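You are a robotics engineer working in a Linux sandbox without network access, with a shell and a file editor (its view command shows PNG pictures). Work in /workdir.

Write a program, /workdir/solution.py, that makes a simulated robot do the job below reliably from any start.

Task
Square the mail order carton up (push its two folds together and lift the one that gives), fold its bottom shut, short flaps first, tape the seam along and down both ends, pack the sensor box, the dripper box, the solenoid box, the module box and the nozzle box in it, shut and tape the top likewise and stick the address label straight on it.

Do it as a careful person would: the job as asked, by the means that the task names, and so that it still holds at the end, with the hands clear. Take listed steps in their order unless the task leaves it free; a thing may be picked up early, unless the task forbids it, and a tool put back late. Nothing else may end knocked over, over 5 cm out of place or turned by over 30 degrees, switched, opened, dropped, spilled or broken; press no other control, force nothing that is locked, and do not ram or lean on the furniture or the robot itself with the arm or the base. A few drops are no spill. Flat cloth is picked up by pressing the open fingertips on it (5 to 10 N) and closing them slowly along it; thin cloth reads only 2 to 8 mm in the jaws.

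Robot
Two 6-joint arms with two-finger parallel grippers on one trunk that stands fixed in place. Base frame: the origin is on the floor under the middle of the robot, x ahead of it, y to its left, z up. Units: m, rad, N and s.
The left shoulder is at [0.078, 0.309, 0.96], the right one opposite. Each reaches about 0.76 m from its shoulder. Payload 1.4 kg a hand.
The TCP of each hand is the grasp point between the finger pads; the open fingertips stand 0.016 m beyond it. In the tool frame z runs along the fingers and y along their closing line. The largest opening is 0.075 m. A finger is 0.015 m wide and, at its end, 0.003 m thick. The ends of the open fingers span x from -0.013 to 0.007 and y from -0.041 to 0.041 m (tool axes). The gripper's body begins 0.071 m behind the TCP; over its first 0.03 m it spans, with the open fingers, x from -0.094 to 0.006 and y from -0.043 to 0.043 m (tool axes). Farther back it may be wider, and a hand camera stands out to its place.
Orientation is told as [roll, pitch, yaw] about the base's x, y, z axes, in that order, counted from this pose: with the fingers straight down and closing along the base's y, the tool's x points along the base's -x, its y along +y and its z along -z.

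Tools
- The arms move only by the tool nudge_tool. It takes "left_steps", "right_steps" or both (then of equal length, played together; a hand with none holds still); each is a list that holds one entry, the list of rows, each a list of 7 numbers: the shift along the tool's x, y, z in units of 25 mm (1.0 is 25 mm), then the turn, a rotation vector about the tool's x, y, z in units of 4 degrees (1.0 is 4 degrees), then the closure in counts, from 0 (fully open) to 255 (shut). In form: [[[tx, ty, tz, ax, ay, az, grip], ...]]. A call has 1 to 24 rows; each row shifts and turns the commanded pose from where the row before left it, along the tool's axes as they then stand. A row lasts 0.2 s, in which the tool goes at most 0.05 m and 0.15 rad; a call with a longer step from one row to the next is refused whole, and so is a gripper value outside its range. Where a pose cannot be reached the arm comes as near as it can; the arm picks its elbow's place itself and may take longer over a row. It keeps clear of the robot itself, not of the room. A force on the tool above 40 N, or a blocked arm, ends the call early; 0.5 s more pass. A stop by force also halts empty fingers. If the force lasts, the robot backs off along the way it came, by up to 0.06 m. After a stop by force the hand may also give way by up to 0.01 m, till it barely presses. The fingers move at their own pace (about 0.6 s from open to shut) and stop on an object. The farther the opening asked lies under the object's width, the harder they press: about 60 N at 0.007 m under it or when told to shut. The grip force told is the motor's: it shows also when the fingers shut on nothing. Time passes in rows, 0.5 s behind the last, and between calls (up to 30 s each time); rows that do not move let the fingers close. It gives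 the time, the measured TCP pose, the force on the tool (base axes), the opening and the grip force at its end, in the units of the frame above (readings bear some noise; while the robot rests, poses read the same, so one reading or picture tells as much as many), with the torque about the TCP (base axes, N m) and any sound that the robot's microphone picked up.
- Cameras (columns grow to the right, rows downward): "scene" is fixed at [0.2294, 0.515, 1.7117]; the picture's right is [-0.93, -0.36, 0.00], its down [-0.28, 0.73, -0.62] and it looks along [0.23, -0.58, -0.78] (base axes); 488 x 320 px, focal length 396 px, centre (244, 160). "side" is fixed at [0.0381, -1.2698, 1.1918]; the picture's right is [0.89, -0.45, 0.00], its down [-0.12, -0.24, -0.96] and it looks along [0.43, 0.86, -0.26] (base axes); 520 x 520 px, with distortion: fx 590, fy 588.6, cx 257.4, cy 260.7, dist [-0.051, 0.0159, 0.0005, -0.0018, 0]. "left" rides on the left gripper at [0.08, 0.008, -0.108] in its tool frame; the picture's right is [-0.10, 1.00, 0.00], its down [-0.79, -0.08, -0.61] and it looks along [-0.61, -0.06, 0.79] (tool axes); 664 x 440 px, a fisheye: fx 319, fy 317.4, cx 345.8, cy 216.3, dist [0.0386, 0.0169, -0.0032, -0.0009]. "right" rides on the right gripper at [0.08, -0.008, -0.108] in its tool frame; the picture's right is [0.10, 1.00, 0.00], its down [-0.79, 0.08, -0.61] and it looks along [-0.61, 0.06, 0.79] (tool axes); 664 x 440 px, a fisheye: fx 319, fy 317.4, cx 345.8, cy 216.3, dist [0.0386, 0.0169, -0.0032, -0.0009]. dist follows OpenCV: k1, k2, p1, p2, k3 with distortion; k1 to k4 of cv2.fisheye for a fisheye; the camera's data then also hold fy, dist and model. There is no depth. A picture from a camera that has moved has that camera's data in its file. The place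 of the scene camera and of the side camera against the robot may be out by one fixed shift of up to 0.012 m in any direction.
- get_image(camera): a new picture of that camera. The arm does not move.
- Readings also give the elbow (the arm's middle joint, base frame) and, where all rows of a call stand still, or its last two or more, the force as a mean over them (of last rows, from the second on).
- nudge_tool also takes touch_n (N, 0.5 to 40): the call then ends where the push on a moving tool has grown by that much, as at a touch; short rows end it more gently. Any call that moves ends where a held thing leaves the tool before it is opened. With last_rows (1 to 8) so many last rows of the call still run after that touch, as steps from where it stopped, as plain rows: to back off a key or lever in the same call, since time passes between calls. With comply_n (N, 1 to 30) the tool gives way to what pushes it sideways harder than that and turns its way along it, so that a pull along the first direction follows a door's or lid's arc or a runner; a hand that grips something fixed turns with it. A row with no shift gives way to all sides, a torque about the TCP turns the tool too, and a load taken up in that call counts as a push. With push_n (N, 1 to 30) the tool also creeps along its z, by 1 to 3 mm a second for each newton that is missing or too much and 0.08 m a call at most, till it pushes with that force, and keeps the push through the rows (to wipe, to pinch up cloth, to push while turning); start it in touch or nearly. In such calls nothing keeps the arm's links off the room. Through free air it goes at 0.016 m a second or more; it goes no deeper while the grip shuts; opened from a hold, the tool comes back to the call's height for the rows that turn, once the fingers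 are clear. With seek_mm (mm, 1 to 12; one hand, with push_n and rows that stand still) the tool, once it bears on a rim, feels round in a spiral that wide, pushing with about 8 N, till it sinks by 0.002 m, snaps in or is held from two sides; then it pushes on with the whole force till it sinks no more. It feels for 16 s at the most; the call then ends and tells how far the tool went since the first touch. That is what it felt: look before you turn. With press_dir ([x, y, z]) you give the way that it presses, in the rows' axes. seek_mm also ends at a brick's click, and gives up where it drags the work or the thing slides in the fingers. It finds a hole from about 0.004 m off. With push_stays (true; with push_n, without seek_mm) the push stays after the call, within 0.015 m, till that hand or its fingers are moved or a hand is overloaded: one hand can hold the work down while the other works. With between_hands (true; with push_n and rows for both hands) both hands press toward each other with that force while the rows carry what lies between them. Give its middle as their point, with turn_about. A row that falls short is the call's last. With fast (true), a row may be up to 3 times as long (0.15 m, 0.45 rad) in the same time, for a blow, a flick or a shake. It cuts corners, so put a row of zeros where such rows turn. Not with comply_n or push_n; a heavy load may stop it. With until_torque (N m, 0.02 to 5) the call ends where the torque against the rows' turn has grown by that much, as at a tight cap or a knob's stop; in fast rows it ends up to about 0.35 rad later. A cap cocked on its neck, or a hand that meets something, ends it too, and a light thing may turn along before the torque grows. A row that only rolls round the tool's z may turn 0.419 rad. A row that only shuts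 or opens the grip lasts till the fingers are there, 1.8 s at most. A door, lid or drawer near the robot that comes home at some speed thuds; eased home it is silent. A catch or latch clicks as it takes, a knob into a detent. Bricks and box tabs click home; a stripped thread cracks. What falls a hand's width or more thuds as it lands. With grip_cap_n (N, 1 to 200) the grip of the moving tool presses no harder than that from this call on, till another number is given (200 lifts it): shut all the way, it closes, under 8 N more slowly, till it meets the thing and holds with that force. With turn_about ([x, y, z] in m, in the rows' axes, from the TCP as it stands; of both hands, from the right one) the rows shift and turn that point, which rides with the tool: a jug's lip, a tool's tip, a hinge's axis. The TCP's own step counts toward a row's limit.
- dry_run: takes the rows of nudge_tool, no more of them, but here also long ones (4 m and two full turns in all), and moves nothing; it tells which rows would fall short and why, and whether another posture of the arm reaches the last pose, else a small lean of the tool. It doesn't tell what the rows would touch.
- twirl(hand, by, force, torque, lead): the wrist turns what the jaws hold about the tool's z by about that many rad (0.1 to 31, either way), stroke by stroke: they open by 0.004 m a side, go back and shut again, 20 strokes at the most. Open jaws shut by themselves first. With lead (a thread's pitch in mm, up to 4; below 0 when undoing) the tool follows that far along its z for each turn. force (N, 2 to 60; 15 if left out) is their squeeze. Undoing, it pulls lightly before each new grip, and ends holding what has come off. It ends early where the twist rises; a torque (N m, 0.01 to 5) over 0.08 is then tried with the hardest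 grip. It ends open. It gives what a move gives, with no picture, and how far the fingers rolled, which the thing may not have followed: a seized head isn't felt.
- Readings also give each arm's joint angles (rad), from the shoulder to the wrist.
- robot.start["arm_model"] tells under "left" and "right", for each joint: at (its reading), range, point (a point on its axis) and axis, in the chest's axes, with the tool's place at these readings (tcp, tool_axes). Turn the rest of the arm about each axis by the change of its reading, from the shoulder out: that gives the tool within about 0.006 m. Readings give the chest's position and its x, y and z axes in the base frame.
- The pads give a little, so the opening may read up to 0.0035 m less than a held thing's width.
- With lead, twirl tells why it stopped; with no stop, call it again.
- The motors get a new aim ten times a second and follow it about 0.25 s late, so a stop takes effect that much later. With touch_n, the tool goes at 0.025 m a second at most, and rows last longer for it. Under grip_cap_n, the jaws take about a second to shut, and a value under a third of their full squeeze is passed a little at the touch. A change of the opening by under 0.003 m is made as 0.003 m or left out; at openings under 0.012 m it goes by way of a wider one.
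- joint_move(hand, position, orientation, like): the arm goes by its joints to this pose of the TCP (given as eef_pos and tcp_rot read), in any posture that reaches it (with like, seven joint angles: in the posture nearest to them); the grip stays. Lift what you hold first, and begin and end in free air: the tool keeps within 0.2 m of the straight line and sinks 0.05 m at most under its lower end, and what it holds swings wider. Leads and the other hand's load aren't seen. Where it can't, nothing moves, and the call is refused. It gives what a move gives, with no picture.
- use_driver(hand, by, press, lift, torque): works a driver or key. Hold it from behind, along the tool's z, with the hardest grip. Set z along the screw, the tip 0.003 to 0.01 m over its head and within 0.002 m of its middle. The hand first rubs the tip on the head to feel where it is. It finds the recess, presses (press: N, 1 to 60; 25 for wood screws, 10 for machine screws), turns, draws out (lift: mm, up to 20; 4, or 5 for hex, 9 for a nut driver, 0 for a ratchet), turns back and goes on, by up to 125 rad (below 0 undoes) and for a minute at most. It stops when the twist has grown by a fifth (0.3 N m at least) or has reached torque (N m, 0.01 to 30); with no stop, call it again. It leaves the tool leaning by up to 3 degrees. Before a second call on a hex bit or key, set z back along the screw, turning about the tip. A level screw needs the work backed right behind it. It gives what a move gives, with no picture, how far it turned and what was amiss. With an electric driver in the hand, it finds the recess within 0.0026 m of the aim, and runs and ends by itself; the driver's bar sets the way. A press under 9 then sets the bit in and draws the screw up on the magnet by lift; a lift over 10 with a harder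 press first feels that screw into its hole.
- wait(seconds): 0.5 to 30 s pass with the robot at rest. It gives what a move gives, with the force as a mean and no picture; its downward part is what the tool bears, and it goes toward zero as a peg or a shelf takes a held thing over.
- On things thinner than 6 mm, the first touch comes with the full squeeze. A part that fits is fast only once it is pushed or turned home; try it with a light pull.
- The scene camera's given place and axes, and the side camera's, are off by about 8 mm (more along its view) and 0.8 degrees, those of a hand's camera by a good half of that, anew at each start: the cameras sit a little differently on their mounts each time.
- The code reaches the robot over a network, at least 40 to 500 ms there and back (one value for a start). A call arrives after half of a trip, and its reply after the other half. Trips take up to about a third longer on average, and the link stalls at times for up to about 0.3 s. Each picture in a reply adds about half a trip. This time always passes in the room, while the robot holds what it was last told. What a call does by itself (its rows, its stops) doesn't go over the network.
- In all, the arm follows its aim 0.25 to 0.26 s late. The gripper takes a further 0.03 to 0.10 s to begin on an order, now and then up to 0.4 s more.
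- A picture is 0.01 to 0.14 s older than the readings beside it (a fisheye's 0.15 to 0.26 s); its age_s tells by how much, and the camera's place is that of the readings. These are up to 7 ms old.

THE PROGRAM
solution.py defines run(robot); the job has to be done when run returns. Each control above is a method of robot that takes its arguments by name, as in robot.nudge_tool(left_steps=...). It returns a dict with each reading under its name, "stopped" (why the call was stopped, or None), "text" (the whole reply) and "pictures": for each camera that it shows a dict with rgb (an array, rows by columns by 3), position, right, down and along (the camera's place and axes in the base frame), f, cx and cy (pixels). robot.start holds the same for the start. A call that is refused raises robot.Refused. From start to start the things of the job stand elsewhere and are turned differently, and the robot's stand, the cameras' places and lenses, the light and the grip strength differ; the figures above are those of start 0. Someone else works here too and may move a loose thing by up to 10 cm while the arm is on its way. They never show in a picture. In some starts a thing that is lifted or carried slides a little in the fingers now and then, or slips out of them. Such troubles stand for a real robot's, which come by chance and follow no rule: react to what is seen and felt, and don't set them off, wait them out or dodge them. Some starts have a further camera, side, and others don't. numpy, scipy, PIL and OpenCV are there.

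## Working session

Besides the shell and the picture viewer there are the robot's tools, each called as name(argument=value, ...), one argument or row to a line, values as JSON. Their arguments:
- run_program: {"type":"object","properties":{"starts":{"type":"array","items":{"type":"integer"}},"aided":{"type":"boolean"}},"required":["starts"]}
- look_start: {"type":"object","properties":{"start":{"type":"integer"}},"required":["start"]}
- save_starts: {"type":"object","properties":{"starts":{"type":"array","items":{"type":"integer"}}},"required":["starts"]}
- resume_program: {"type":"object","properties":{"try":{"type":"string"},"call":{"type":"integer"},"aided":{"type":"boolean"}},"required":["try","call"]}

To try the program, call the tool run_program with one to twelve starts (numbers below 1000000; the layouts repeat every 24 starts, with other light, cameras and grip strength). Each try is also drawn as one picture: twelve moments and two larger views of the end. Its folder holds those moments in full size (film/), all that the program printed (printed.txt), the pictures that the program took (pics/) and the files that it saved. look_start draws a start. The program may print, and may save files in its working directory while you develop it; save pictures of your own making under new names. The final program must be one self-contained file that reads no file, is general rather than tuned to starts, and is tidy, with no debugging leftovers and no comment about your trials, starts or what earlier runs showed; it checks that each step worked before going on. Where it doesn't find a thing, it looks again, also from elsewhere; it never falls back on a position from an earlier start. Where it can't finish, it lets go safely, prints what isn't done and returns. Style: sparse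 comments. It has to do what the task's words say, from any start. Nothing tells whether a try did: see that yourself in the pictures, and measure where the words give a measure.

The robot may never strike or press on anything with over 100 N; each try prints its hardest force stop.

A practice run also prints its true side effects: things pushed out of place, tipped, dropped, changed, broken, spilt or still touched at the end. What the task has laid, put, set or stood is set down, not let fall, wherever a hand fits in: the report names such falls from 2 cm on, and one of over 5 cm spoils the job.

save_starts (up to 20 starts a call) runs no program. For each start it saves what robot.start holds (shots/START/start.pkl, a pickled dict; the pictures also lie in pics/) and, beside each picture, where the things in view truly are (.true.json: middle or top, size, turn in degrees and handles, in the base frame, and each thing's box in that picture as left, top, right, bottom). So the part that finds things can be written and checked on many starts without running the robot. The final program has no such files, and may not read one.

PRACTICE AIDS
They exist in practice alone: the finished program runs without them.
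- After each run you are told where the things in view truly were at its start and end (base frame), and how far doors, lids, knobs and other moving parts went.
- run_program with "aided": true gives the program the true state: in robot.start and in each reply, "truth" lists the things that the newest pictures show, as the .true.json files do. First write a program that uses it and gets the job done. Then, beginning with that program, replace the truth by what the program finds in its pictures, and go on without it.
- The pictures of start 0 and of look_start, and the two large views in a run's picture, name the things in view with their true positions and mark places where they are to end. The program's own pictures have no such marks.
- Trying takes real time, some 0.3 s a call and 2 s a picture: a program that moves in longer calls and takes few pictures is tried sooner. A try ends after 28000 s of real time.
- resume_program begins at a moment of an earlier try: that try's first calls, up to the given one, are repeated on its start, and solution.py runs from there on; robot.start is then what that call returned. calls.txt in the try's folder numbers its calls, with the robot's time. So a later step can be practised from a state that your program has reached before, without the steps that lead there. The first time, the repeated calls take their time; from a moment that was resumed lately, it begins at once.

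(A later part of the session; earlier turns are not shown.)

```bash
cd /workdir && cat src/job.py | sed -n 560,1083p
```

```text
    def roll(self, S, along, up, tilt, push=(0, 0), speed=0.04):
        """Rolls the gun to a place in the seam's frame, pressing by push; tells where the roller has got to."""
        R = self.right
        R.push = S[:3, :3] @ [push[0], 0, push[1]]
        self.follow({R: pose(self.drift * S[:3, 1]) @ self.rolling(S, along, up, tilt)}, speed)
        at = self.roller(S)
        self.drift = np.clip(self.drift - 0.5 * at[1], -0.012, 0.012)
        print('      roll', np.round([along * 1e3, up * 1e3, tilt]), push, '->', (at * 1e3).round(), felt(R) @ S[:3, :3] // 0.5 / 2)  #dev
        return at[0], at[2]

    def start_tape(self, S):
        L, R, r, end = self.left, self.right, ROLLER_R, LONG / 2 + CARD
        partner = R.solve(np.array([self.rolling(S, a, r, -10) for a in (-end, -0.08, -0.035)]))[0]
        along, lean, twist, flip = grid((0.02, 0.035, 0.05), np.arange(-30, 61, 10) * D2R, np.arange(-20, 21, 10) * D2R, (1, -1))
        A = rz(twist) @ frame(ry(lean) @ -EZ, y=flip[:, None] * EY)
        self.press_top(S @ tip_pose(np.outer(along, EX), A), 0.075, partner, np.abs(twist) + 0.5 * np.abs(lean - 0.3) + 5 * along, True)
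        R.point, self.drift = apply(inv(self.grasp), ROLLER), 0.0
        self.reach(R, self.rolling(S, -end - r - 0.03, -0.05, -10))
        self.refine(R, within=0.003)
        self.roll(S, -end - r, -0.05, -10)
        self.roll(S, -end - r, -0.05, -10, (7, 0))
        wall = self.roll(S, -end - r, -0.012, -10, (7, 1))[0]
        for up in np.arange(-0.002, 0.05, 0.005):
            if self.roll(S, wall, up, -10, (5, 1))[0] > wall + r:
                break
        else:
            raise Failed("the tape gun doesn't get over the edge")
        for along in np.linspace(wall + r + 0.022, -0.04, 3):
            at = self.roll(S, along, r, -10, (1, -8))
            if at[1] < 0:
                raise Failed("the tape gun has slipped off the top")

    def end_tape(self, S):
        L, R, r, end = self.left, self.right, ROLLER_R, LONG / 2 + CARD
        self.lift_off(L)
        self.park(L)
        for along, tilt in ((0, -20), (0.045, -33), (0.085, -45)):
            top = self.roll(S, along, r, tilt, (1, -8))[1]
        partner = R.solve(np.array([self.rolling(S, *p) for p in ((0.09, r, -45), (end + r, -0.05, -48), (end + r, -0.04, -15))]))[0]
        self.brace(partner)
        for along in np.arange(end - 0.01, end + 0.04, 0.007):
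            if self.roll(S, along, r, -48, (1, -6))[1] < top - r:
                break
        else:
            raise Failed("the tape gun doesn't get over the far edge")
        self.roll(S, end + r, top - r - 0.016, -48, (0, -1))
        self.snapped = False
        for down in np.arange(0.018, 0.06, 0.008):
            if self.roll(S, end + r, top - r - down, -48, (-7, -1))[1] < -0.04 or self.snapped:
                break
        for tilt in (-48, -40, -32, -24, -16, -8):
            if not self.snapped and tilt > -48:
                self.roll(S, end + max(r, 0.025 * math.sin((tilt + 64) * D2R)), -0.046, tilt, (-5, 0))
            if self.snapped:
                break
        for along, up in ((0.03, -0.045), (0.04, 0), (0.02, 0.05)):
            self.roll(S, end + r + along, up, tilt)
        R.push, R.point = None, TIP * EZ
        self.lift_off(L)

    def can_tape(self):
        r, end = ROLLER_R, LONG / 2 + CARD
        steps = (-end - r - 0.03, -0.05, -10), (-end, 0.03, -10), (0.085, r, -45), (end + r, -0.05, -48), (end + r, -0.045, -15)
        return self.right.solve(np.array([self.rolling(self.seam_frame(), *step) for step in steps]))[1].min() > 0.05

    def tape_shows(self):
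        """Looks at both ends of the shut carton; tells whether tape shows on both and on both halves of the seam."""
        S, end = self.seam_frame(), LONG / 2 + CARD
        for arm in self.arms:
            target = apply(S, [arm.side * end, 0, -0.02])
            options = self.viewpoints(arm, target, (0.18, 0.24, 0.3), (20, 30, 40, 50, 60), range(-90, 91, 30))[0]
            outside = unit((options @ arm.mount)[:, :3, 3] - target) @ S[:3, 0] * arm.side
            self.reach(arm, options[self.choose(arm, options[:, None], self.everything(), cost=-2 * outside, what="looking at the tape")], hold=2)
        shots = self.shoot(*self.arms, "scene")
        patches = [((side * end,), -np.linspace(0.015, 0.035, 5), side * EX) for side in (-1, 1)]
        patches += [(side * np.linspace(0.01, 0.11, 11), (0,), EZ) for side in (-1, 1)]
        contrasts = [max(tape_contrast(shot, S, *patch) for shot in shots) for patch in patches]
        print('tape contrasts', np.round(contrasts, 2))  #dev
        return min(contrasts) > 0.08

    def tape(self):
        self.park(self.left)
        self.take_gun(self.things["gun"][0], TAPING_GRASP)
        self.see_carton()
        S = self.seam_frame()
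        self.start_tape(S)
        self.aid_note('mid tape')  #dev
        self.end_tape(S)
        self.strips += 1
        self.park(self.left)
        self.put_gun(self.gun_spot)
        self.carton = self.carton.but(taped=self.taped + 1)
        try:
            self.see_carton()
            self.tag = 'tape ends'  #dev
            if not self.tape_shows() and self.strips < 3:
                raise Failed("the tape doesn't show all along the seam and down both ends")
        except Failed:
            self.carton = self.carton.but(taped=self.taped - 1)
            raise
        self.strips, self.long_flaps_shut = 0, False

    def box_grasps(self, name):
        """Tool poses in a box's frame that take it from above, and what each costs."""
        half = self.things[name][1]
        turns = np.arange(4) if half[0] < 0.033 else np.array([0, 2])
        tilt, turn, along = grid(np.arange(-55, 56, 5) * D2R, turns, (-0.022, -0.011, 0, 0.011, 0.022))
        spot = np.c_[along, 0 * along, 0 * along + max(0.023 - half[2], half[2] - 0.014)]
        G = pose(np.zeros(3), rz(turn * math.pi / 2)) @ pose(spot, aimed(0, tilt))
        keep = np.abs(along) < half[turn.astype(int) % 2] - 0.007
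        return G[keep], (0.2 * np.abs(tilt) + 15 * np.abs(along) + 0.5 * (turn % 2))[keep]

    def box_balls(self, name, grasp):
        half = self.things[name][1]
        size = 0.7 * half[2]
        centres = grid((-1, 0, 1), (-1, 1), (-1, 1)).T * (half - 0.8 * size)
        return np.c_[apply(inv(grasp), centres), np.full(len(centres), size)]

    def rate_grasps(self, arm, name, T, carton=None):
        """Scores tool poses at which the open hand comes down on a box."""
        table, *rest = self.fixed((name,))
        ways = pose([[0, 0, 0], [0, 0, 0.04]]) @ T.reshape(-1, 1, 4, 4)
        score = self.rate(arm, ways, rest + (carton or self.carton).boxes(), [table], 0.075, False, keep=2500)
        return score.reshape(T.shape[:-2])

    def take_box(self, arm, name, P, grasp):
        T = P @ grasp
        self.approach(arm, [pose(0.045 * EZ) @ T, T], 0.075)
        T = self.glance(arm, name) @ T
        self.follow({arm: [pose(0.04 * EZ) @ T, T]}, 0.06)
        self.jaws({arm: 0}, grip_cap_n=14)
        print('took', name, arm.gap, arm.force)  #dev
        if arm.gap < 0.02:
            self.doubtful.add(name)
            raise Failed("the fingers have missed the %s box" % name)
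        if arm.gap > 2 * self.things[name][1][int(abs(grasp[1, 1]) > 0.5)] + 0.002:
            grasp = inv(self.things[name][0]) @ T
        arm.holds, arm.held, self.grasp = name, self.box_balls(name, grasp), grasp
        self.follow({arm: pose(0.045 * EZ) @ T}, 0.08)

    def slot_grasps(self, name, carton):
        """The grasps with which the left hand can set a box into its slot, and what each costs."""
        G, cost = self.box_grasps(name)
        F, T = floor_frame(carton), self.slot(name, carton) @ G
        gap = 2 * self.things[name][1][1] + 0.006
        score = self.rate(self.left, np.stack([over_slot(F, T), T], 1), end_walls(F), (), gap, False) - 9 * (np.abs(G[:, 1, 1]) < 0.5)
        keep = score > min(0.5, score.max() - 0.15)
        return G[keep], cost[keep] - score[keep]

    def slot(self, name, carton):
        along, row, under = SLOTS[name]
        return floor_frame(carton) @ pose([along, row, self.things[name][1][2] + (2 * self.things[under][1][2] if under else 0)])

    def free_spots(self, name):
        """Places on the table for a box, and what each is worth: most where it is out of the way and ready to be packed."""
        L, half = self.left, self.things[name][1]
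        x, y, twist = grid(np.arange(self.edge + 0.045, 0.68, 0.025), np.arange(-0.1, self.rims[1] - 0.04, 0.025), (-0.5, 0, 0.5))
        spots = pose(np.c_[x, y, 0 * x + TABLE + half[2]], rz(np.arctan2(y - L.base[1], x - L.base[0]) + twist))
        rim = grid((-1, 0, 1), (-1, 0, 1), (0,)).T * half @ np.swapaxes(spots[:, :3, :3], 1, 2) + spots[:, None, :3, 3]
        room = box_distance(rim, self.everything((name, "table"))).min(-1)
        aside = box_distance(rim, self.work_zone()).min(-1) > 0.02
        keep = (room > 0.022) & (norm(spots[:, :3, 3] - self.things[name][0][:3, 3]) > 0.02)
        if not keep.any():
            raise Failed("there is no free spot for the %s box" % name)
        spots, packing = spots[keep], standing(PACKING)
        G, cost = self.slot_grasps(name, packing)
        ready = self.rate_grasps(L, name, spots[:, None] @ G[np.argsort(cost)[:4]], packing).max(1)
        worth = np.maximum(ready, -1) + (2 * aside + 8 * np.minimum(room, 0.045) + 0.5 * y)[keep]
        worth -= 8 * np.maximum(norm(spots[:, :2, 3] - L.base[:2]) - 0.55, 0)
        return np.vstack([spots, spots @ pose(np.zeros(3), rz(math.pi))]), np.tile(worth, 2)

    def restage(self, name):
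        """Moves a box to a better spot; a hand that can't stand square to it takes it askew."""
        P, half = self.things[name]
        spots, worth = self.free_spots(name)
        G, cost = self.box_grasps(name)
        twist, side = grid((0, -0.35, 0.35), (0, -0.2, 0.2, -0.38, 0.38))
        askew = P @ pose(np.outer(0.02 * np.abs(side), EZ), rz(twist) @ rx(side))
        cost = cost + np.outer(2.5 * np.abs(twist) + 4 * np.abs(side), 1 + 9 * (np.abs(G[:, 1, 1]) < 0.5))
        plans = []
        for arm in self.arms:
            picks = self.rate_grasps(arm, name, askew[:, None] @ G)
            totals = 2 * picks - cost
            some = np.argsort(-totals.max(0))[:20]
            skew = totals.argmax(0)[some]
            best = np.argsort(30 * np.maximum(norm(spots[:, :2, 3] - arm.base[:2]) - 0.62, 0) - worth)[:120]
            score = np.minimum(self.rate_grasps(arm, name, spots[best, None] @ G[some]), picks[skew, some])
            total = score + totals[skew, some] + worth[best, None] - 9 * (score < 0)
            i, j = np.unravel_index(total.argmax(), total.shape)
            plans.append((total[i, j], score[i, j], arm, askew[skew[j]], G[some[j]]))
        _, score, arm, taken, grasp = max(plans, key=lambda plan: plan[0])
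        print('restage', name, arm.hand, score.round(2), (logr((inv(P) @ taken)[:3, :3]) / D2R).round()[::2])  #dev
        if score > -0.3:
            self.take_box(arm, name, taken, grasp)
            self.set_down(arm)

    def set_down(self, arm):
        name, grasp = arm.holds, self.grasp
        spots, worth = self.free_spots(name)
        score = self.rate_grasps(arm, name, spots @ grasp)
        spot = spots[np.argmax(score + worth - 9 * (score < 0) + 9 * np.minimum(score, 0))]
        print('   to', spot[:2, 3])  #dev
        self.approach(arm, [pose(0.04 * EZ) @ spot @ grasp, spot @ grasp], within=0.004)
        self.aid_note('carry', arm)  #dev
        self.follow({arm: pose(-0.002 * EZ) @ spot @ grasp}, 0.05)
        self.jaws({arm: 0.075})
        arm.release()
        self.things[name] = spot, self.things[name][1]
        self.follow({arm: pose(0.05 * EZ) @ arm.goal}, 0.1)
        self.seek(name, self.shoot(arm, "scene"))

    def packing_grasp(self, name, carton):
        """The best grasp that takes a box from where it lies to its slot, and its score."""
        G, cost = self.slot_grasps(name, carton)
        score = self.rate_grasps(self.left, name, self.things[name][0] @ np.stack([G, pose(np.zeros(3), rz(math.pi)) @ G]), carton)
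        turned, k = np.unravel_index(np.argmax(2 * score - cost), score.shape)
        return self.things[name][0] @ pose(np.zeros(3), rz(turned * math.pi)), G[k], score[turned, k]

    def in_the_way(self, name):
        P, half = self.things[name]
        near = box_distance(apply(P, grid((-1, 0, 1), (-1, 0, 1), (0,)).T * half), self.work_zone()).min() < 0.005
        return near or self.packing_grasp(name, standing(PACKING))[2] < 0.1

    def work_zone(self):
        half = np.array([LONG / 2 + 0.015, WIDE / 2 + 0.015, 0.1])
        zone = [(pose([x, y, TABLE], rz(yaw)), half) for x, y, yaw in (SHORT_FLAPS, TAPING, TIPPING, PACKING)]
        return zone + [(self.carton.T, np.array([HIGH_LONG + FLAP, LONG / 2 + 0.025, 0.1]))] * bool(self.carton.shear < 0.5)

    def clear_work_zone(self):
        """Moves the boxes that are in the way, or that couldn't be taken later, to spots beside the work."""
        for _ in range(3):
            for name in sorted(SLOTS, key=lambda name: -self.things[name][0][1, 3]):
                if self.in_the_way(name):
                    self.restage(name)
        self.cleared = True

    def slot_way(self, name, grasp):
        """Tool poses from above the open carton down to a box's slot, with the hand's camera inside the near flap."""
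        L, F, T = self.left, floor_frame(self.carton), self.slot(name, self.carton) @ grasp
        last = over_slot(F, T)
        heights = np.linspace(0.238, last[2, 3] - FLOOR, 9)
        rows = SLOTS[name][1] * np.clip((0.203 - heights) / 0.09, 0, 1)
        s, lean = grid(np.arange(-0.03, 0.081, 0.005), np.arange(15, 61, 5) * D2R)
        options = F @ np.array([pose(np.c_[s, 0 * s + y, 0 * s + z], aimed(0, lean)) for y, z in zip(rows, heights)])
        options[-1] = last
        held, L.held = L.held, self.box_balls(name, grasp)
        try:
            way = self.thread(L, options, [end_walls(F)] * 9, [()] * 9, 2 * self.things[name][1][1], what="reaching into the carton")
        finally:
            L.held = held
        return np.concatenate([way, [T]])

    def pack_box(self, name):
        L = self.left
        P, grasp, score = self.packing_grasp(name, self.carton)
        print('pack', name, score.round(2), 'tilt', (math.acos(-grasp[2, 2]) / D2R) // 1, grasp[:3, 3])  #dev
        if score < -0.1:
            return self.restage(name)
        way = self.slot_way(name, grasp)
        self.take_box(L, name, P, grasp)
        self.clear_of(L, way)
        self.reach(L, way[0])
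        self.confirm(L)
        self.follow({L: way[1:-1]}, 0.08)
        self.refine(L, within=0.002)
        self.aid_note('carry', L)  #dev
        self.follow({L: pose(-0.002 * EZ) @ way[-1]}, 0.04)
        errs(self)  #dev
        if (L.T - way[-1])[2, 3] > 0.016:
            self.follow({L: way[-2::-1]}, 0.1)
            raise Failed("the %s box doesn't go down into its place" % name)
        self.jaws({L: L.gap + 0.009})
        L.release()
        self.packed.add(name)
        self.follow({L: way[-2::-1]}, 0.1)
        self.aid_note('packed', L)  #dev

    def label_spot(self):
        """Where the label's middle goes: on the right half of the top, its long side along the seam."""
        return self.foot_frame() @ pose([0, -0.04, 2 * HIGH_LONG + 1.5 * CARD])

    def label_way(self, spot, grasp):
        """Tool poses that touch the label's far edge down, lay it flat from there and draw away."""
        steps = ((0.076, 0.1, 25), (0.076, 0.07, 25), (0.077, 0.056, 25), (0.089, 0.038, 25), (0.096, 0.02, 25), (0.098, 0.009, 27),
                 (0.098, 0.014, 27), (0.135, 0.022, 27), (0.14, 0.08, 27))
        return np.stack([spot @ tip_pose([LABEL[0] - back, 0, up], ry(pitch * D2R) @ grasp) for back, up, pitch in steps], -3)

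    def take_label(self):
        L = self.left
        self.seek("feeder")
        P = self.things["feeder"][0]
        heading, pitch, flip = grid(np.arange(-30, 31, 10) * D2R, np.arange(5, 31, 5) * D2R, (1, -1))
        grasp = frame(rz(heading)[..., 0], y=flip[:, None] * EZ)
        T = P @ tip_pose([0.016 - LABEL[0], 0, 0], ry(pitch) @ grasp)
        pick = np.stack([pose(-0.04 * P[:3, 0]) @ T, T, pose(0.04 * EZ) @ T, pose(0.1 * EZ) @ T], 1)
        feeder = P @ FEEDER[0], FEEDER[1]
        score = np.minimum(self.rate(L, pick, self.everything(("feeder",)), [feeder], 0.03, False),
                           self.rate(L, self.label_way(self.label_spot(), grasp), self.fixed(), self.carton.boxes(), 0.0, False))
        k = np.argmax(score - np.abs(heading) - pitch)
        print('label', score[k], heading[k] / D2R, pitch[k] / D2R, flip[k])  #dev
        self.approach(L, pick[k], 0.03, 0.002)
        self.glance(L, "feeder")
        self.aid_note('label near', L)  #dev
        self.follow({L: pick[k, 1]}, 0.05)
        self.refine(L, within=0.002)
        self.jaws({L: 0}, grip_cap_n=20)
        self.follow({L: pick[k, 2:]}, 0.05)
        self.grasp, L.holds = grasp[k], "label"
        self.aid_note('label held', L)  #dev
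        sheet = np.c_[grid((0.025, 0.055, 0.085), (-0.022, 0.022)).T, np.zeros(6)] @ ry(0.23).T
        L.held = np.c_[sheet @ grasp[k] + TIP * EZ, np.full(6, 0.02)]

    def stick_label(self):
        L, R, spot = self.left, self.right, self.label_spot()
        way = self.label_way(spot, self.grasp)
        press = [(0.03, 0, 0.07), (0.03, 0, 0.015), (0.03, 0, 0), (0, 0, 0)]
        rub = [(x, y, 0) for y, s in ((0, 1), (0.028, -1), (-0.028, 1)) for x in (-0.058 * s, 0, 0.058 * s)]
        apart_from = [L.solve(way[5])[0]] * len(press) + [False] * len(rub)
        tips = apply(spot, press + rub)
        self.approach(L, way)
        self.confirm(L)
        self.follow({L: way[1]}, 0.06)
        self.refine(L)
        L.held = None
        poses = self.tip_way(R, tips, np.tile(-EZ, (len(tips), 1)), [self.carton] * len(tips), range(12), apart_from, "pressing the label")
        self.follow({L: way[2:6]}, 0.03)
        self.reach(R, poses[0], 0)
        self.follow({R: poses[1]}, 0.06)
        self.refine(R, within=0.003)
        R.push = -5 * EZ
        self.follow({R: poses[2:4]}, 0.04)
        self.follow({L: way[6]}, 0.04, grips={L: 0.014})
        L.release()
        self.labelled = True
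        self.follow({L: way[7:]}, 0.04)
        self.brace(R.solve(poses[3:])[0])
        self.follow({R: poses[4:]}, 0.05)
        self.lift_off(R)
        self.lift_off(L)
        self.see_carton()

    def slide_carton(self, target):
        """Pinches an upright flap and slides the carton to a place (x, y, yaw)."""
        c, end = self.carton, self.carton.upper
        S, goal = self.foot_frame(), pose([*target[:2], TABLE], rz(target[2]))
        moves = np.array([between(S, goal, t) for t in np.linspace(0, 1, 4)]) @ inv(S)
        walls = [i for i in range(4) if abs(c.flaps[end, i]) < 20 * D2R]
        wall, along, lean, flip = grid(walls, (-0.04, 0, 0.04), np.arange(-60, 61, 10) * D2R, (1, -1))
        out = (2 * end - 1) * EX
        grasps = c.plates()[0][4 + 4 * end + wall.astype(int)] @ pose(
            (FLAP / 2 - 0.02) * out + np.outer(along, EY), frame(rz(lean) @ -out, y=flip[:, None] * EZ))
        ways = moves @ grasps[:, None]
        ways = np.concatenate([pose(0.05 * EZ) @ ways[:, :1], ways, pose(0.05 * EZ) @ ways[:, -1:]], 1)
        best = None
        for arm in self.arms:
            fits = self.rate(arm, ways[:, :2], c.boxes(), gap=0.05, partner=False) > 0.4
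            score = self.rate(arm, ways, self.fixed(), gap=0.05, partner=False) - 20.0 * ~fits - 5 * np.abs(along) - 0.2 * np.abs(lean)
            if best is None or score.max() > best[0]:
                best = score.max(), arm, ways[score.argmax()]
        score, arm, way = best
        print('slide', arm.hand, score)  #dev
        if score < -0.5:
            raise Failed("no hand can take the carton to its place")
        self.approach(arm, way, 0.05, 0.004)
        self.confirm(arm)
        self.follow({arm: way[1]}, 0.08)
        self.pinch(arm, 60)
        self.follow({arm: way[2:-1]}, 0.08)
        self.refine(arm, within=0.004)
        self.jaws({arm: 0.05})
        arm.release()
        self.follow({arm: way[-1]}, 0.1)
        c.moved(moves[-1])
        self.see_carton()

    def clear_of(self, arm, way):
        """Parks the other hand if it is in this one's way."""
        if self.clearance(arm, arm.solve(np.array(way))[0], ()).min() < 0.05:
            self.park(self.other(arm))

    def approach(self, arm, way, gap=None, within=0.003):
        self.clear_of(arm, way)
        self.reach(arm, way[0], gap)
        self.refine(arm, within=within)

    def back_off(self, arm):
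        """Draws a hand a little away from what it touches."""
        arm.push, arm.point, arm.goal = None, TIP * EZ, arm.T
        if arm.holds == "carton":
            self.jaws({arm: 0.03}, grip_cap_n=200)
            arm.release()
        elif arm.holds in (*BOXES, "gun"):
            self.jaws({arm: 0})
            if arm.gap < 0.008:
                self.doubtful.add(arm.holds)
                arm.release()
        elif not arm.holds and arm.grip > 250 and arm.gap > 0.008:
            self.jaws({arm: 0.075})
        if self.clearance(arm, arm.q, self.everything()) < 0.012:
            ways = unit(grid((-1, 0, 1), (-1, 0, 1), (0.01, 1, 3)).T - 0.5 * arm.T[:3, 2])
            options = pose(ways[:, None] * np.array([0.015, 0.03, 0.05])[:, None]) @ arm.T
            q, margin = arm.solve(options)
            room = np.minimum(self.clearance(arm, q, self.everything()), 0.03)
            self.follow({arm: options[np.argmax(room.sum(1) + 0.3 * np.minimum(margin.min(1), 0))]}, 0.06)
        if not arm.synced:
            self.sync(arm)

    def recover(self):
        """Takes the hands off the work, and finds the carton and whatever else may have moved anew."""
        for arm in self.arms:
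            self.back_off(arm)
        if not self.unknown:
            for arm in self.arms:
                if arm.holds:
                    self.park(arm)
            self.see_carton()
            shots = self.shoot("scene")
            for name in ("gun", "feeder", *BOXES):
                if name in (*self.packed, self.left.holds, self.right.holds) or not (name in self.doubtful or self.is_gone(shots, name)):
                    continue
                if name in BOXES and self.carton.stands and self.carton.upper and self.shows_inside(name):
                    self.packed.add(name)
                elif name != "feeder" or not (self.labelled or self.left.holds):
                    self.seek(name)
        self.unsure = False

    def stands_at(self, place, slack=1):
        F = self.foot_frame()
        off = np.r_[F[:2, 3], math.atan2(F[1, 0], F[0, 0])] - place
        return np.all(np.abs(off) < np.multiply(slack, [0.013, 0.013, 0.08]))

    def opening_step(self):
        c = self.carton
        if not self.cleared:
            return "make room", self.clear_work_zone
        if c.shear < 20 * D2R and any(plan := self.flat_plan()):
            return "push the flat carton into reach", self.place_flat, *plan
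        if not c.stands and c.shear < 70 * D2R:
            return "square the carton up", self.square
        return "stand the carton up", self.stand_up, 0, 28 * D2R, (0.455, -0.12)

    def closing_step(self, end):
        flaps, name = self.carton.flaps[end] / D2R, ("bottom", "top")[end]
        place = TAPING if end or flaps[1::2].min() > 78 or flaps[::2].max() > 15 else SHORT_FLAPS
        if self.long_flaps_shut and flaps[::2].min() > 38:
            return ("tape the " + name, self.tape) if self.can_tape() else ("slide the carton round", self.herd, TAPING)
        if not self.stands_at(place, 1 + 2 * (flaps.max() > 15 and (end or place is SHORT_FLAPS))) and flaps[::2].max() < 15:
            return "slide the carton to close the " + name, self.slide_carton, place
        if flaps[::2].max() < 15 and flaps[1::2].min() < 78:
            for wall in (1, 3):
                if flaps[wall] < 15:
                    return "bend a short %s flap" % name, self.break_crease, wall
            return "fold the short %s flaps" % name, (self.shut_short_flaps, self.latch_short_flaps)[end]
        for wall in (0, 2):
            if flaps[wall] < 15:
                return "bend a long %s flap" % name, self.break_crease, wall
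        return "fold the long %s flaps" % name, self.shut_long_flaps

    def next_step(self):
        """What is to be done now, going by the state of things: words, a method and its arguments."""
        c = self.carton
        if self.unsure:
            return "look things over", self.recover
        for arm in self.arms:
            if arm.holds == "gun":
                return "lay the tape gun down", self.put_gun, self.gun_spot
            if arm.holds in BOXES:
                return "set the %s box down" % arm.holds, self.set_down, arm
        if self.given_up:
            return None if self.gun_home or self.gun_spot is None else ("put the tape gun back", self.return_gun)
        if not self.calibrated:
            return "find the flat carton", self.calibrate
        if self.unknown:
            return "find the things on the table", self.survey
        if self.taped < 2 and not self.gun_is_ready():
            return "turn the tape gun round", self.stage_gun
        if self.taped == 0:
            return self.closing_step(0) if c.stands else self.opening_step()
        if self.taped == 1:
            if not c.stands:
                return "stand the carton on its bottom", self.stand_up, 1, PACKING[2] - math.pi / 2, PACKING[:2]
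            if not c.upper:
                return ("tip the carton over", self.lay_down) if self.stands_at(TIPPING, (3.4, 2, 2)) else ("slide the carton round", self.herd, TIPPING)
            for name in SLOTS:
                if name not in self.packed:
                    if not self.stands_at(PACKING, 1 + bool(self.packed)):
                        return "slide the carton to pack it", self.slide_carton, PACKING
                    return "pack the %s box" % name, self.pack_box, name
            return self.closing_step(1)
        if not self.gun_home:
            return "put the tape gun back", self.return_gun
        if not self.labelled:
            return ("stick the label on", self.stick_label) if self.left.holds else ("take the label", self.take_label)
        return None

    def attempt(self, words, method, *arguments):
        self.aid_step(words)  #dev
        try:
            method(*arguments)
        except (Failed, ValueError, self.link.Refused) as error:
            print("Couldn't %s: %s" % (words, error))
            if not isinstance(error, Failed): import traceback; print(traceback.format_exc())  #dev
            self.unsure = True

    def work(self):
        tries = collections.Counter()
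        while step := self.next_step():
            tries[step[0]] += 1
            if tries[step[0]] <= (4 if self.unsure else 10):
                self.attempt(*step)
                tries["look things over"] *= self.unsure
            elif self.given_up:
                break
            else:
                print("Gave up trying to", step[0])
                self.given_up, self.unsure, tries = True, False, collections.Counter()
        for arm in self.arms:
            self.attempt("draw back", self.back_off, arm)
            self.attempt("draw back", self.park, arm)
        left = [*["shutting and taping the bottom"] * (self.taped < 1), *("packing the %s box" % name for name in SLOTS if name not in self.packed),
                *["shutting and taping the top"] * (self.taped < 2), *["the label"] * (not self.labelled),
                *["putting the tape gun back"] * (self.gun_spot is not None and not self.gun_home)]
        print("Not done: " + ", ".join(left) if left else "The carton is packed, taped and labelled.")
```

```bash
cd /workdir && sed -n 255,290p src/job.py; cat src/carton.py src/eyes.py
```

```text
        best = -np.inf, None
        for arm in self.arms if holder is None else [self.other(holder)]:
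            q, margin = arm.solve(ways)
            room = np.c_[self.clearance(arm, q[:, :2], self.everything(), gap=0.05, partner=holder is not None),
                         self.clearance(arm, q[:, 2:], avoid, gap=0.0, partner=holder is not None)]
            score = np.minimum.accumulate(np.minimum(np.minimum(margin / 0.15, room / 0.012), 1), 1)[:, 1:]
            worth = 2 * score - 2 * (score < 0.3) + angles / ((25 if wall % 2 else 12) * D2R) - (3 * np.abs(along) + 0.2 * np.abs(lean))[:, None]
            i, j = np.unravel_index(np.argmax(worth - 9 * (angles < 40 * D2R)), worth.shape)
            if worth[i, j] > best[0]:
                best = worth[i, j], score[i, j], arm, ways[i, :j + 2], angles[:j + 1]
        return best[1:]

    def break_crease(self, wall, holder=None):
        """Pinches a flap and bends it inward, pressing down so that the carton stays put."""
        score, arm, way, angles = self.crease_way(wall, holder)
        print('crease', wall, arm.hand, score.round(2), angles[-1] / D2R)  #dev
        if score < -0.2:
            raise Failed("no hand can bend a flap")
        if holder is None:
            self.clear_of(arm, way)
        self.reach(arm, way[0], 0.05)
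        self.refine(arm, within=0.004)
        if holder is None:
            self.confirm(arm)
        self.follow({arm: way[1]}, 0.08)
        self.pinch(arm, 200)
        arm.push = -6.0 * EZ
        self.follow({arm: way[2:]}, 0.07)
        self.link.wait(seconds=5)
        arm.push = None
        rest = 0.68 * (angles[-1] - 12 * D2R)
        k = np.searchsorted(angles, rest)
        last = between(way[k], way[k + 1], (rest - angles[k - 1]) / (angles[k] - angles[k - 1]))
        self.follow({arm: [*way[:k:-1], last]}, 0.1)
        self.jaws({arm: 0.03})
        arm.release()


# ---------------------------------------------------------------- the carton's shape
TABLE = 0.74
LONG, WIDE, CARD = 0.24, 0.17, 0.0035
HIGH_LONG, HIGH_SHORT, FLAP, SLOT = 0.0505, 0.047, 0.0865, 0.002
WALLS = ("front", "right", "back", "left")  #dev
FLAT = 2 * D2R


def wall_frames(shear):
    """Wall frames in the carton's frame: x from bottom to top, z inward, origin on the card's mid-plane."""
    c, s = math.cos(shear), math.sin(shear)
    corners = np.array([[0, LONG / 2, 0], [0, -LONG / 2, 0], [0, -LONG / 2 - WIDE * c, WIDE * s],
                        [0, LONG / 2 - WIDE * c, WIDE * s]]) + [0, 0, CARD / 2]
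    frames = []
    for i, turn in enumerate((0, -shear, math.pi, math.pi - shear)):
        R = rx(turn)
        frames.append(pose((corners[i] + corners[(i + 1) % 4]) / 2 - R[:, 2] * CARD / 2, R))
    return frames


def carton_plates(T, shear, bottom, top):
    """Poses and half sizes of the four walls, the four bottom flaps and the four top flaps."""
    poses, halves = [None] * 12, [None] * 12
    for i, W in enumerate(wall_frames(shear)):
        W = T @ W
        high, half = (HIGH_SHORT, WIDE / 2) if i % 2 else (HIGH_LONG, LONG / 2)
        poses[i], halves[i] = W, (high, half, CARD / 2)
        for k, end, angle in ((4, -1, bottom[i]), (8, 1, top[i])):
            R = ry(-end * angle)
            poses[k + i] = W @ pose(np.array([end * high, 0, 0]) + end * FLAP / 2 * R[:, 0], R)
            halves[k + i] = (FLAP / 2, half - SLOT, CARD / 2)
    return np.array(poses), np.array(halves)


class Carton:
    """Its frame lies in the front wall: x runs from bottom to top, y along the seams, z toward the back wall."""

    def __init__(self, T, shear=FLAT, flaps=np.zeros((2, 4)), taped=0):
        self.T, self.shear, self.flaps, self.taped = T, shear, np.array(flaps, float), taped
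        self.flaps[:taped] = math.pi / 2

    def but(self, **changes):
        return Carton(**{**vars(self), **changes})

    def plates(self):
        return carton_plates(self.T, self.shear, *self.flaps)

    def boxes(self, without=()):
        return [box for i, box in enumerate(zip(*self.plates())) if i not in without]

    @property
    def middle(self):
        return self.T @ pose([0, -WIDE / 2 * math.cos(self.shear), CARD / 2 + WIDE / 2 * math.sin(self.shear)])

    def folded(self, end, walls, angle):
        flaps = self.flaps.copy()
        flaps[end, list(walls)] = angle
        return self.but(flaps=flaps)

    def on_flap(self, end, wall, radius, along=0.0, off=0.0):
        """A point on the outer face of a flap, counted from its crease."""
        return apply(self.plates()[0][4 + 4 * end + wall], [(2 * end - 1) * (radius - FLAP / 2), along, -CARD / 2 - off])

    @property
    def upper(self):
        return int(self.T[2, 0] > 0)

    @property
    def stands(self):
        return bool(abs(self.T[2, 0]) > 0.7)

    def toppled(self):
        """The carton as it would rest after falling over each of its four lower edges."""
        corners = np.vstack([apply(P, half * grid(*[(-1, 1)] * 3).T) for P, half in self.boxes()])
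        for way in (sign * unit(axis * [1, 1, 0]) for axis in self.T[:3, :3].T if abs(axis[2]) < 0.7 for sign in (-1, 1)):
            edge = pose((corners @ way).max() * way + TABLE * EZ)
            yield self.but(T=edge @ pose(np.zeros(3), rotv(np.cross(EZ, way) * math.pi / 2)) @ inv(edge) @ self.T)

    def moved(self, M):
        self.T = M @ self.T


# ---------------------------------------------------------------- looking
FINGERTIPS = np.array([[0.0055, -0.0398, TIP], [0.0055, 0.0398, TIP]])
ABOVE_FINGERS = rx(-0.27)
CALIBRATION_VIEWS = 13
# the parts of the table that are searched first, as middle and reach
AREAS = {"board": ((0.85, -0.2), (0.2, 0.3)), "feeder": ((0.66, 0.08), (0.2, 0.3)), "gun": ((0.52, -0.6), (0.22, 0.25)),
         **dict.fromkeys(BOXES, ((0.56, 0.05), (0.3, 0.45)))}
# the room that things take up which aren't plain boxes
BULK = {"gun": [(pose([0.04, 0.007, 0]), np.array([0.052, 0.052, 0.029])), (pose([-0.09, -0.017, 0]), np.array([0.064, 0.012, 0.017])),
                (pose([0.125, -0.038, 0]), np.array([0.03, 0.025, 0.027]))],
        "feeder": [(pose([0.015, 0, -0.0375]), np.array([0.072, 0.06, 0.0375]))],
        "board": [(BOARD[0] @ pose([0, 0, -0.025]), BOARD[1] + [0.005, 0.005, 0.028]), (pose([0.17, -0.5, 0]), np.array([0.15, 0.3, 0.11]))]}


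def unsmall(T):
    return np.concatenate([T[..., :3, 3], logr(T[..., :3, :3])], -1)


def find_flat(shots):
    """The flat carton, as cameras show it that may be off by centimetres, and the share of its outline found."""
    carton = Carton(pose((TABLE + CARD / 2) * EZ))
    poses, halves = carton.plates()
    axes = [*area((0.47, -0.15), (0.21, 0.3), 0.03), around(0, 0.8, 0.13)]
    T = planar(scan(shots, face_points(poses, halves, 200), ON_CARD, planar, axes)[0][0])
    x, _, share = fit(shots, lambda x: T @ planar(x) @ pose(x[3] * EZ) @ poses, halves, (0.03, 0.03, 0.1, 0.02), CARD_COLOURS, (0.03, 0.015, 0.008))
    return carton.but(T=T @ planar(x) @ carton.T), share


def camera_error(shot, carton, sigma, search=0.0):
    """The shift and turn of a camera with which it sees the carton as given, their information, and the share of the outline found."""
    poses, halves = carton.plates()
    x, T = np.zeros(6), shot.T
    if search:
        points = face_points(poses, halves, 200)
        x[3:] = scan([shot], points, ON_CARD, lambda X: T @ pose(np.zeros(3), Rot.from_rotvec(-X).as_matrix()) @ inv(T),
                     [around(0, search, 0.05)] * 3)[0][0]
    return fit([shot], lambda x: T @ inv(T @ small(x)) @ poses, halves, sigma, CARD_COLOURS, (0.025, 0.012, 0.006, 0.003), x)


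def find_fingertips(shots, view):
    """The pixels of the open fingertips, which stay dark in all of a hand's pictures."""
    light = np.percentile([shot.tone[..., 2] for shot in shots], 75, axis=0)
    tips = []
    for column, row in view.astype(int):
        window = light[row - 35:row + 35, column - 30:column + 30]
        dark = window < (np.percentile(window, 5) + np.median(window[:10])) / 2
        parts = cv2.connectedComponents(dark.astype(np.uint8))[1]
        rows, columns = np.nonzero(parts == 1 + np.argmax(np.bincount(parts.ravel(), minlength=2)[1:]))
        if not len(rows):
            raise Failed("a hand's camera doesn't show its fingers")
        tips.append([column - 30 + columns[rows <= rows.min() + 2].mean(), row - 35 + rows.min()])
    return np.array(tips)


class Eyes(Robot):
    """Keeps track of what is where on the table."""

    def __init__(self, link):
        super().__init__(link)
        self.tints, self.scene_error = {}, np.eye(4)
        self.scene = View(link.start["pictures"]["scene"]).T[:3, 3]
        self.carton, self.calibrated, self.things, self.packed, self.doubtful = None, False, {}, set(), set()
        self.last_seen, self.edge, self.rims = None, 0.25, (-1.0, 0.6)
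        self.unknown = [(pose([0.7, -0.1, TABLE]), np.array([0.45, 0.9, 0.11])), (pose([0.9, -0.1, TABLE]), np.array([0.21, 0.9, 0.36]))]

    def fixed(self, without=()):
        """Boxes that stand for all on the table but the carton."""
        boxes = [(pose([self.edge + 0.5, -0.1, TABLE - 0.03]), np.array([0.5, 1.0, 0.03]))] * ("table" not in without)
        for name, (T, half) in self.things.items():
            if name not in (*without, *self.packed, self.left.holds, self.right.holds):
                boxes += [(T @ P, size) for P, size in BULK.get(name, [(np.eye(4), half)])]
        return boxes + self.unknown

    def everything(self, without=()):
        return self.fixed(without) + (self.carton.boxes() if self.carton else [])

    def reach(self, arm, T, gap=None, hold=1):
        self.go(arm, T, self.everything(), gap, hold)

    def hides(self, arm, q, target, size):
        """How far the arm reaches into the scene camera's view of a thing of this size."""
        centres, radii = arm.body(q)
        far = norm(target - self.scene)
        beside = (norm(np.cross(centres - target, (self.scene - target) / far)) - radii) * far / norm(centres - self.scene)
        return np.maximum(size - beside.min(-1), 0)

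    def park(self, arm):
        headings = arm.side * np.arange(35, 96, 10) * D2R
        options = tip_pose(arm.base + 0.27 * rz(headings)[..., 0], aimed(headings, 0.15))
        hidden = self.hides(arm, arm.solve(options)[0], np.array([0.46, -0.14, TABLE]), 0.28)
        T = options[np.argmin(hidden + 0.03 * np.abs(headings))]
        if apart(T, arm.goal)[0] > 0.01:
            self.reach(arm, T)

    def shoot(self, *cameras):
        spheres = [np.concatenate(column) for column in zip(*(arm.body(arm.q) for arm in self.arms))]
        shots = []
        for camera in cameras:
            reply = self.link.get_image(camera=getattr(camera, "hand", camera))
            (name, pic), = reply["pictures"].items()
            T = camera.T @ camera.mount if name in SIDE else View(pic).T @ self.scene_error
            shots.append(Shot(pic, T, spheres, self.tints.get(name)))
            self.tints.setdefault(name, shots[-1].tint)
            shots[-1].name = name; record(self, shots[-1], pic, spheres, reply)  #dev
        return shots

    def viewpoints(self, arm, target, distances, heights, rolls):
        """Tool poses at which the hand's camera has the target in the clear part of its picture."""
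        heading, height, far, roll = grid(np.arange(-120, 121, 15) * D2R, np.array(heights) * D2R, distances, np.array(rolls) * D2R)
        A = aimed(arm.heading(target) + heading, math.pi / 2 - height, roll) @ rz(math.pi / 2)
        return pose(target - far[:, None] * A[..., 2], A @ ABOVE_FINGERS) @ inv(arm.mount), np.abs(roll)

    def view_from(self, arm, target, distance, other_view=False, steep=False):
        """Takes a hand to where its camera sees the target well and the arm doesn't hide it from the scene camera."""
        options, rolled = self.viewpoints(arm, target, distance * np.array([0.85, 1, 1.2, 1.45]), (35, 45, 55, 65, 75), (-40, -20, 0, 20, 40))
        q, margin = arm.solve(options)
        options, q, rolled = (part[margin > 0.08] for part in (options, q, rolled))
        if not len(options):
            return False
        eye = (options @ arm.mount)[:, :3, 3] - target
        cost = (0.25 * np.abs(q - arm.q).max(-1) + 0.4 * rolled + 2 * np.abs(np.log(norm(eye) / distance)) + (2 + 18 * steep) * np.abs(unit(eye)[:, 2] - 0.8 - 0.2 * steep)
                + 6 * self.hides(arm, q, target, 0.45 * distance) - 0.8 * arm.side * unit(eye)[:, 1])
        if other_view:
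            cost += 1.2 * unit(eye) @ self.rng.normal(size=3)
        some = np.argsort(cost)[:250]
        room = self.clearance(arm, q[some], self.everything())
        if room.max() < 0.02:
            return False
        self.reach(arm, options[some[np.argmin(cost[some] + 100 * np.maximum(0.04 - room, 0))]], hold=2)
        return True

    def look(self, target, distance, arms=None, other_view=False, steep=False):
        """Pictures of a place from the free hands and from the scene camera."""
        target = np.array(target, float)
        arms = sorted((arm for arm in arms or self.arms if not arm.holds), key=lambda arm: norm(arm.tip - target))
        return self.shoot(*[arm for arm in arms if self.view_from(arm, target, distance, other_view, steep)], "scene")

    def calibration_poses(self, arm):
        """Postures, as unlike as can be, from which a hand sees the flat carton."""
        options = self.viewpoints(arm, self.carton.middle[:3, 3], (0.3, 0.36, 0.43, 0.52), (40, 50, 60, 70, 82), range(-120, 121, 30))[0]
        q, margin = arm.solve(options)
        options, q = options[margin > 0.12], q[margin > 0.12]
        free = self.clearance(arm, q, self.everything()) > 0.035
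        options, q = options[free], q[free]
        chosen = [norm(q - arm.q).argmin()]
        while len(chosen) < CALIBRATION_VIEWS:
            chosen.append(norm((q[:, None] - q[chosen]) * [2, 1, 1, 1, 1, 0.7]).min(1).argmax())
        for k in range(1, len(chosen)):
            chosen[k:] = sorted(chosen[k:], key=lambda i: np.abs(q[i] - q[chosen[k - 1]]).max())
        return options[chosen]

    def watch_flat(self, arm):
        """What a hand's camera sees of the flat carton and of its own fingers, from many postures."""
        self.park(self.other(arm))
        shots, views = [], []
        for T in self.calibration_poses(arm):
            self.reach(arm, T, 0.075, hold=2)
            shots += self.shoot(arm)
            x, info, share = camera_error(shots[-1], self.carton, [0.03] * 3 + [0.08] * 3, 0.15)
            if share > 0.5:
                noise = np.linalg.inv(info) + np.diag([0.0004] * 3 + [0.0015] * 3) ** 2
                views.append((*arm.state(), shots[-1].T, x, np.linalg.cholesky(np.linalg.inv(noise)).T))
        if len(views) < 8:
            raise Failed("the %s hand's camera doesn't see the flat carton" % arm.hand)
        tips = find_fingertips(shots, shots[0].project(FINGERTIPS, arm.mount))
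        return [np.array(column) for column in zip(*views)], shots[0], tips

    def adjust(self, watched):
        """Fits both arms' errors and the carton's place to what the hands saw."""
        M = self.carton.middle

        def misfits(x):
            back = M @ inv(planar(x[60:])) @ inv(M)
            parts = [x[60:] / [0.03, 0.03, 0.05]]
            for arm, z, ((q, tau, play, T, error, root), shot, tips) in zip(self.arms, x[:60].reshape(2, 30), watched):
                cal = CAL_MEAN + z * CAL_SIGMA
                mount = camera_mount(arm.hand) @ small(cal[6:12])
                off = (root @ (unsmall(inv(T) @ back @ true_pose(arm.hand, cal, q, tau, play) @ mount) - error)[..., None])[..., 0]
                parts += [z, (off / (1 + (off ** 2).mean(1, keepdims=True) / 4) ** 0.25).ravel(), (shot.project(FINGERTIPS, mount) - tips).ravel()]
            return np.concatenate(parts)

        result = least_squares(misfits, np.zeros(63), max_nfev=25)
        self.last_fit = result  #dev
        for arm, z in zip(self.arms, result.x[:60].reshape(2, 30)):
            arm.cal = CAL_MEAN + z * CAL_SIGMA
            arm.goal = arm.T
        self.carton.moved(M @ planar(result.x[60:]) @ inv(M))
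        return np.sqrt(np.mean(result.fun ** 2))

    def calibrate(self):
        """Learns how the arms and the cameras truly stand, with the flat carton as the mark."""
        self.carton, self.tints = None, {}
        for arm in self.arms:
            arm.cal = CAL_MEAN.copy()
            self.sync(arm)
            self.park(arm)
        first, share = find_flat(self.shoot("scene"))
        if share < 0.7:
            first, share = surest([find_flat(self.look((0.48, -0.25, TABLE), 0.45, other_view=True)), (first, share)])
        if share < 0.3:
            raise Failed("the flat carton isn't found")
        self.carton = first.but()
        watched = [self.watch_flat(arm) for arm in self.arms]
        self.park(self.right)
        shot, = self.shoot("scene")
        if apart(find_flat([shot])[0].middle, first.middle)[0] > 0.02 or self.adjust(watched) > 2.5:
            raise Failed("the pictures of the flat carton don't agree")
        self.scene_error = small(camera_error(shot, self.carton, [0.012] * 6, 0.04)[0])
        self.calibrated = True
        self.aid_frame()  #dev

    def survey(self):
        """Finds the table's edges and all that is on it."""
        shots = []
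        for spots in (((0.55, 0.1), (0.5, -0.62)), ((0.45, 0.3), (0.68, -0.22))):
            arms = [arm for arm, spot in zip(self.arms, spots) if self.view_from(arm, np.r_[spot, TABLE], 0.4)]
            shots += self.shoot(*arms, "scene")
        self.edge = find_edge(shots, grid((0,), np.linspace(-0.75, 0.3, 40), (TABLE,)).T, EX, np.arange(0.15, 0.5, 0.01))
        line = grid(np.linspace(0.4, 0.75, 20), (0,), (TABLE,)).T
        self.rims = find_edge(shots, line, EY, np.arange(-1.3, -0.8, 0.01)), -find_edge(shots, line, -EY, np.arange(-0.8, -0.25, 0.01))
        for name in AREAS:
            self.seek(name, shots)
        self.unknown = []

    def seek(self, name, shots=()):
        """Finds a thing; while the find is doubtful, looks again from elsewhere and farther afield."""
        guess = self.things[name][0] if name in self.things else None
        centre, reach = AREAS[name] if guess is None else (guess[:2, 3], 0.13)
        spot = centre
        self.doubtful.add(name)
        for attempt in range(7):
            if attempt or not shots:
                near = [arm for arm in self.arms if norm(arm.base[:2] - spot) < 0.72]
                shots = self.look([*spot, TABLE + 0.03], 0.3, near, attempt > 1)
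            T, half, share = find_thing(shots, name, centre, reach, guess)
            self.aid_thing(name, T, half, share)  #dev
            if share > 0.58 - 0.025 * attempt:
                self.things[name] = T, half
                return self.doubtful.remove(name)
            if attempt:
                centre, reach = AREAS[name]
            spot = T[:2, 3] if share > 0.25 and attempt % 3 < 2 else centre + self.rng.uniform(-0.7, 0.7, 2) * reach
        raise Failed("the %s isn't found" % name)

    def is_gone(self, shots, name):
        """Whether bare table shows where a thing should be."""
        T, half = self.things[name]
        points = np.vstack([apply(T @ P, 0.55 * size * grid(*[(-1, 0, 1)] * 3).T) for P, size in BULK.get(name, [(np.eye(4), half)])[:2]])
        return any(np.mean(shot.kinds(shot.project(points)) == KINDS.index("table")) > 0.2 for shot in shots)

    def glance(self, arm, name):
        """Checks from close by that a thing is still where it was; gives the small move that it is off by."""
        (old, size), shots = self.things[name], self.shoot(arm, "scene")
        T, half, share = find_thing(shots, name, old[:2, 3], 0.12, old)
        if name in BOXES and T[:3, 0] @ old[:3, 0] < 0:
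            T = T @ pose(np.zeros(3), rz(math.pi))
        T, half, share = self.aid_thing(name, T, half, share, old)  #dev
        moved = np.any(np.array(apart(T, old)) > [0.014, 0.2]) or np.any(half != size)
        if share > 0.4 and not moved:
            self.things[name] = T, half
            return T @ inv(old)
        if share > 0.55 or self.is_gone(shots, name):
            self.doubtful.add(name)
            raise Failed("the %s isn't where it was" % name)
        return np.eye(4)

    def shows_inside(self, name):
        """Whether a box's colour shows through the mouth of the open carton."""
        M = self.carton.middle
        mouth = apply(M, grid((HIGH_LONG,), np.linspace(-0.46, 0.46, 40) * LONG, np.linspace(-0.44, 0.44, 30) * WIDE).T)
        shots = self.look(M[:3, 3], 0.36, [self.left], steep=True)
        share = max(np.mean(shot.kinds(shot.project(mouth)) == KINDS.index(BOXES[name][0])) for shot in shots)
        print('   inside', name, share)  #dev
        return share > 0.008

    def see_carton(self, *arms):
        """Finds the carton where it is expected; failing that, looks from elsewhere and for it in other states."""
        guess, spot = self.carton, self.carton.middle[:3, 3]
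        for attempt in range(4):
            shots = self.look(spot + 0.04 * EZ * guess.stands, 0.38, arms, attempt > 0)
            carton, share = find_carton(shots, guess, 0.05, 0.28)
            if share < 0.65:
                others = [self.last_seen or guess, *guess.toppled()] if attempt and guess.shear > FLAT else []
                finds = [find_carton(shots, state, 0.1 if k else 0.18, 1.2) for k, state in enumerate([guess, *others])]
                carton, share = surest([(carton, share), finds[0], *((found, sure - 0.05) for found, sure in finds[1:])])
            carton, share = self.aid_carton(carton, share, 'see')  #dev
            if share > 0.65 - 0.05 * attempt:
                self.carton, self.last_seen = carton, carton.but()
                return
            spot = (spot + carton.middle[:3, 3]) / 2
        raise Failed("the carton isn't found")

    def confirm(self, *arms):
        """Makes sure that the carton hasn't been moved while the hands were on their way."""
        seen, share = find_carton(self.shoot(*arms, "scene"), self.carton, 0.12, 0.42, bent=False)
        seen, share = self.aid_carton(seen, share, 'confirm')  #dev
        if share > 0.5 and np.any(np.array(apart(seen.middle, self.carton.middle)) > [0.012, 0.08]):
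            self.carton = seen
            raise Failed("the carton isn't where it was")
```

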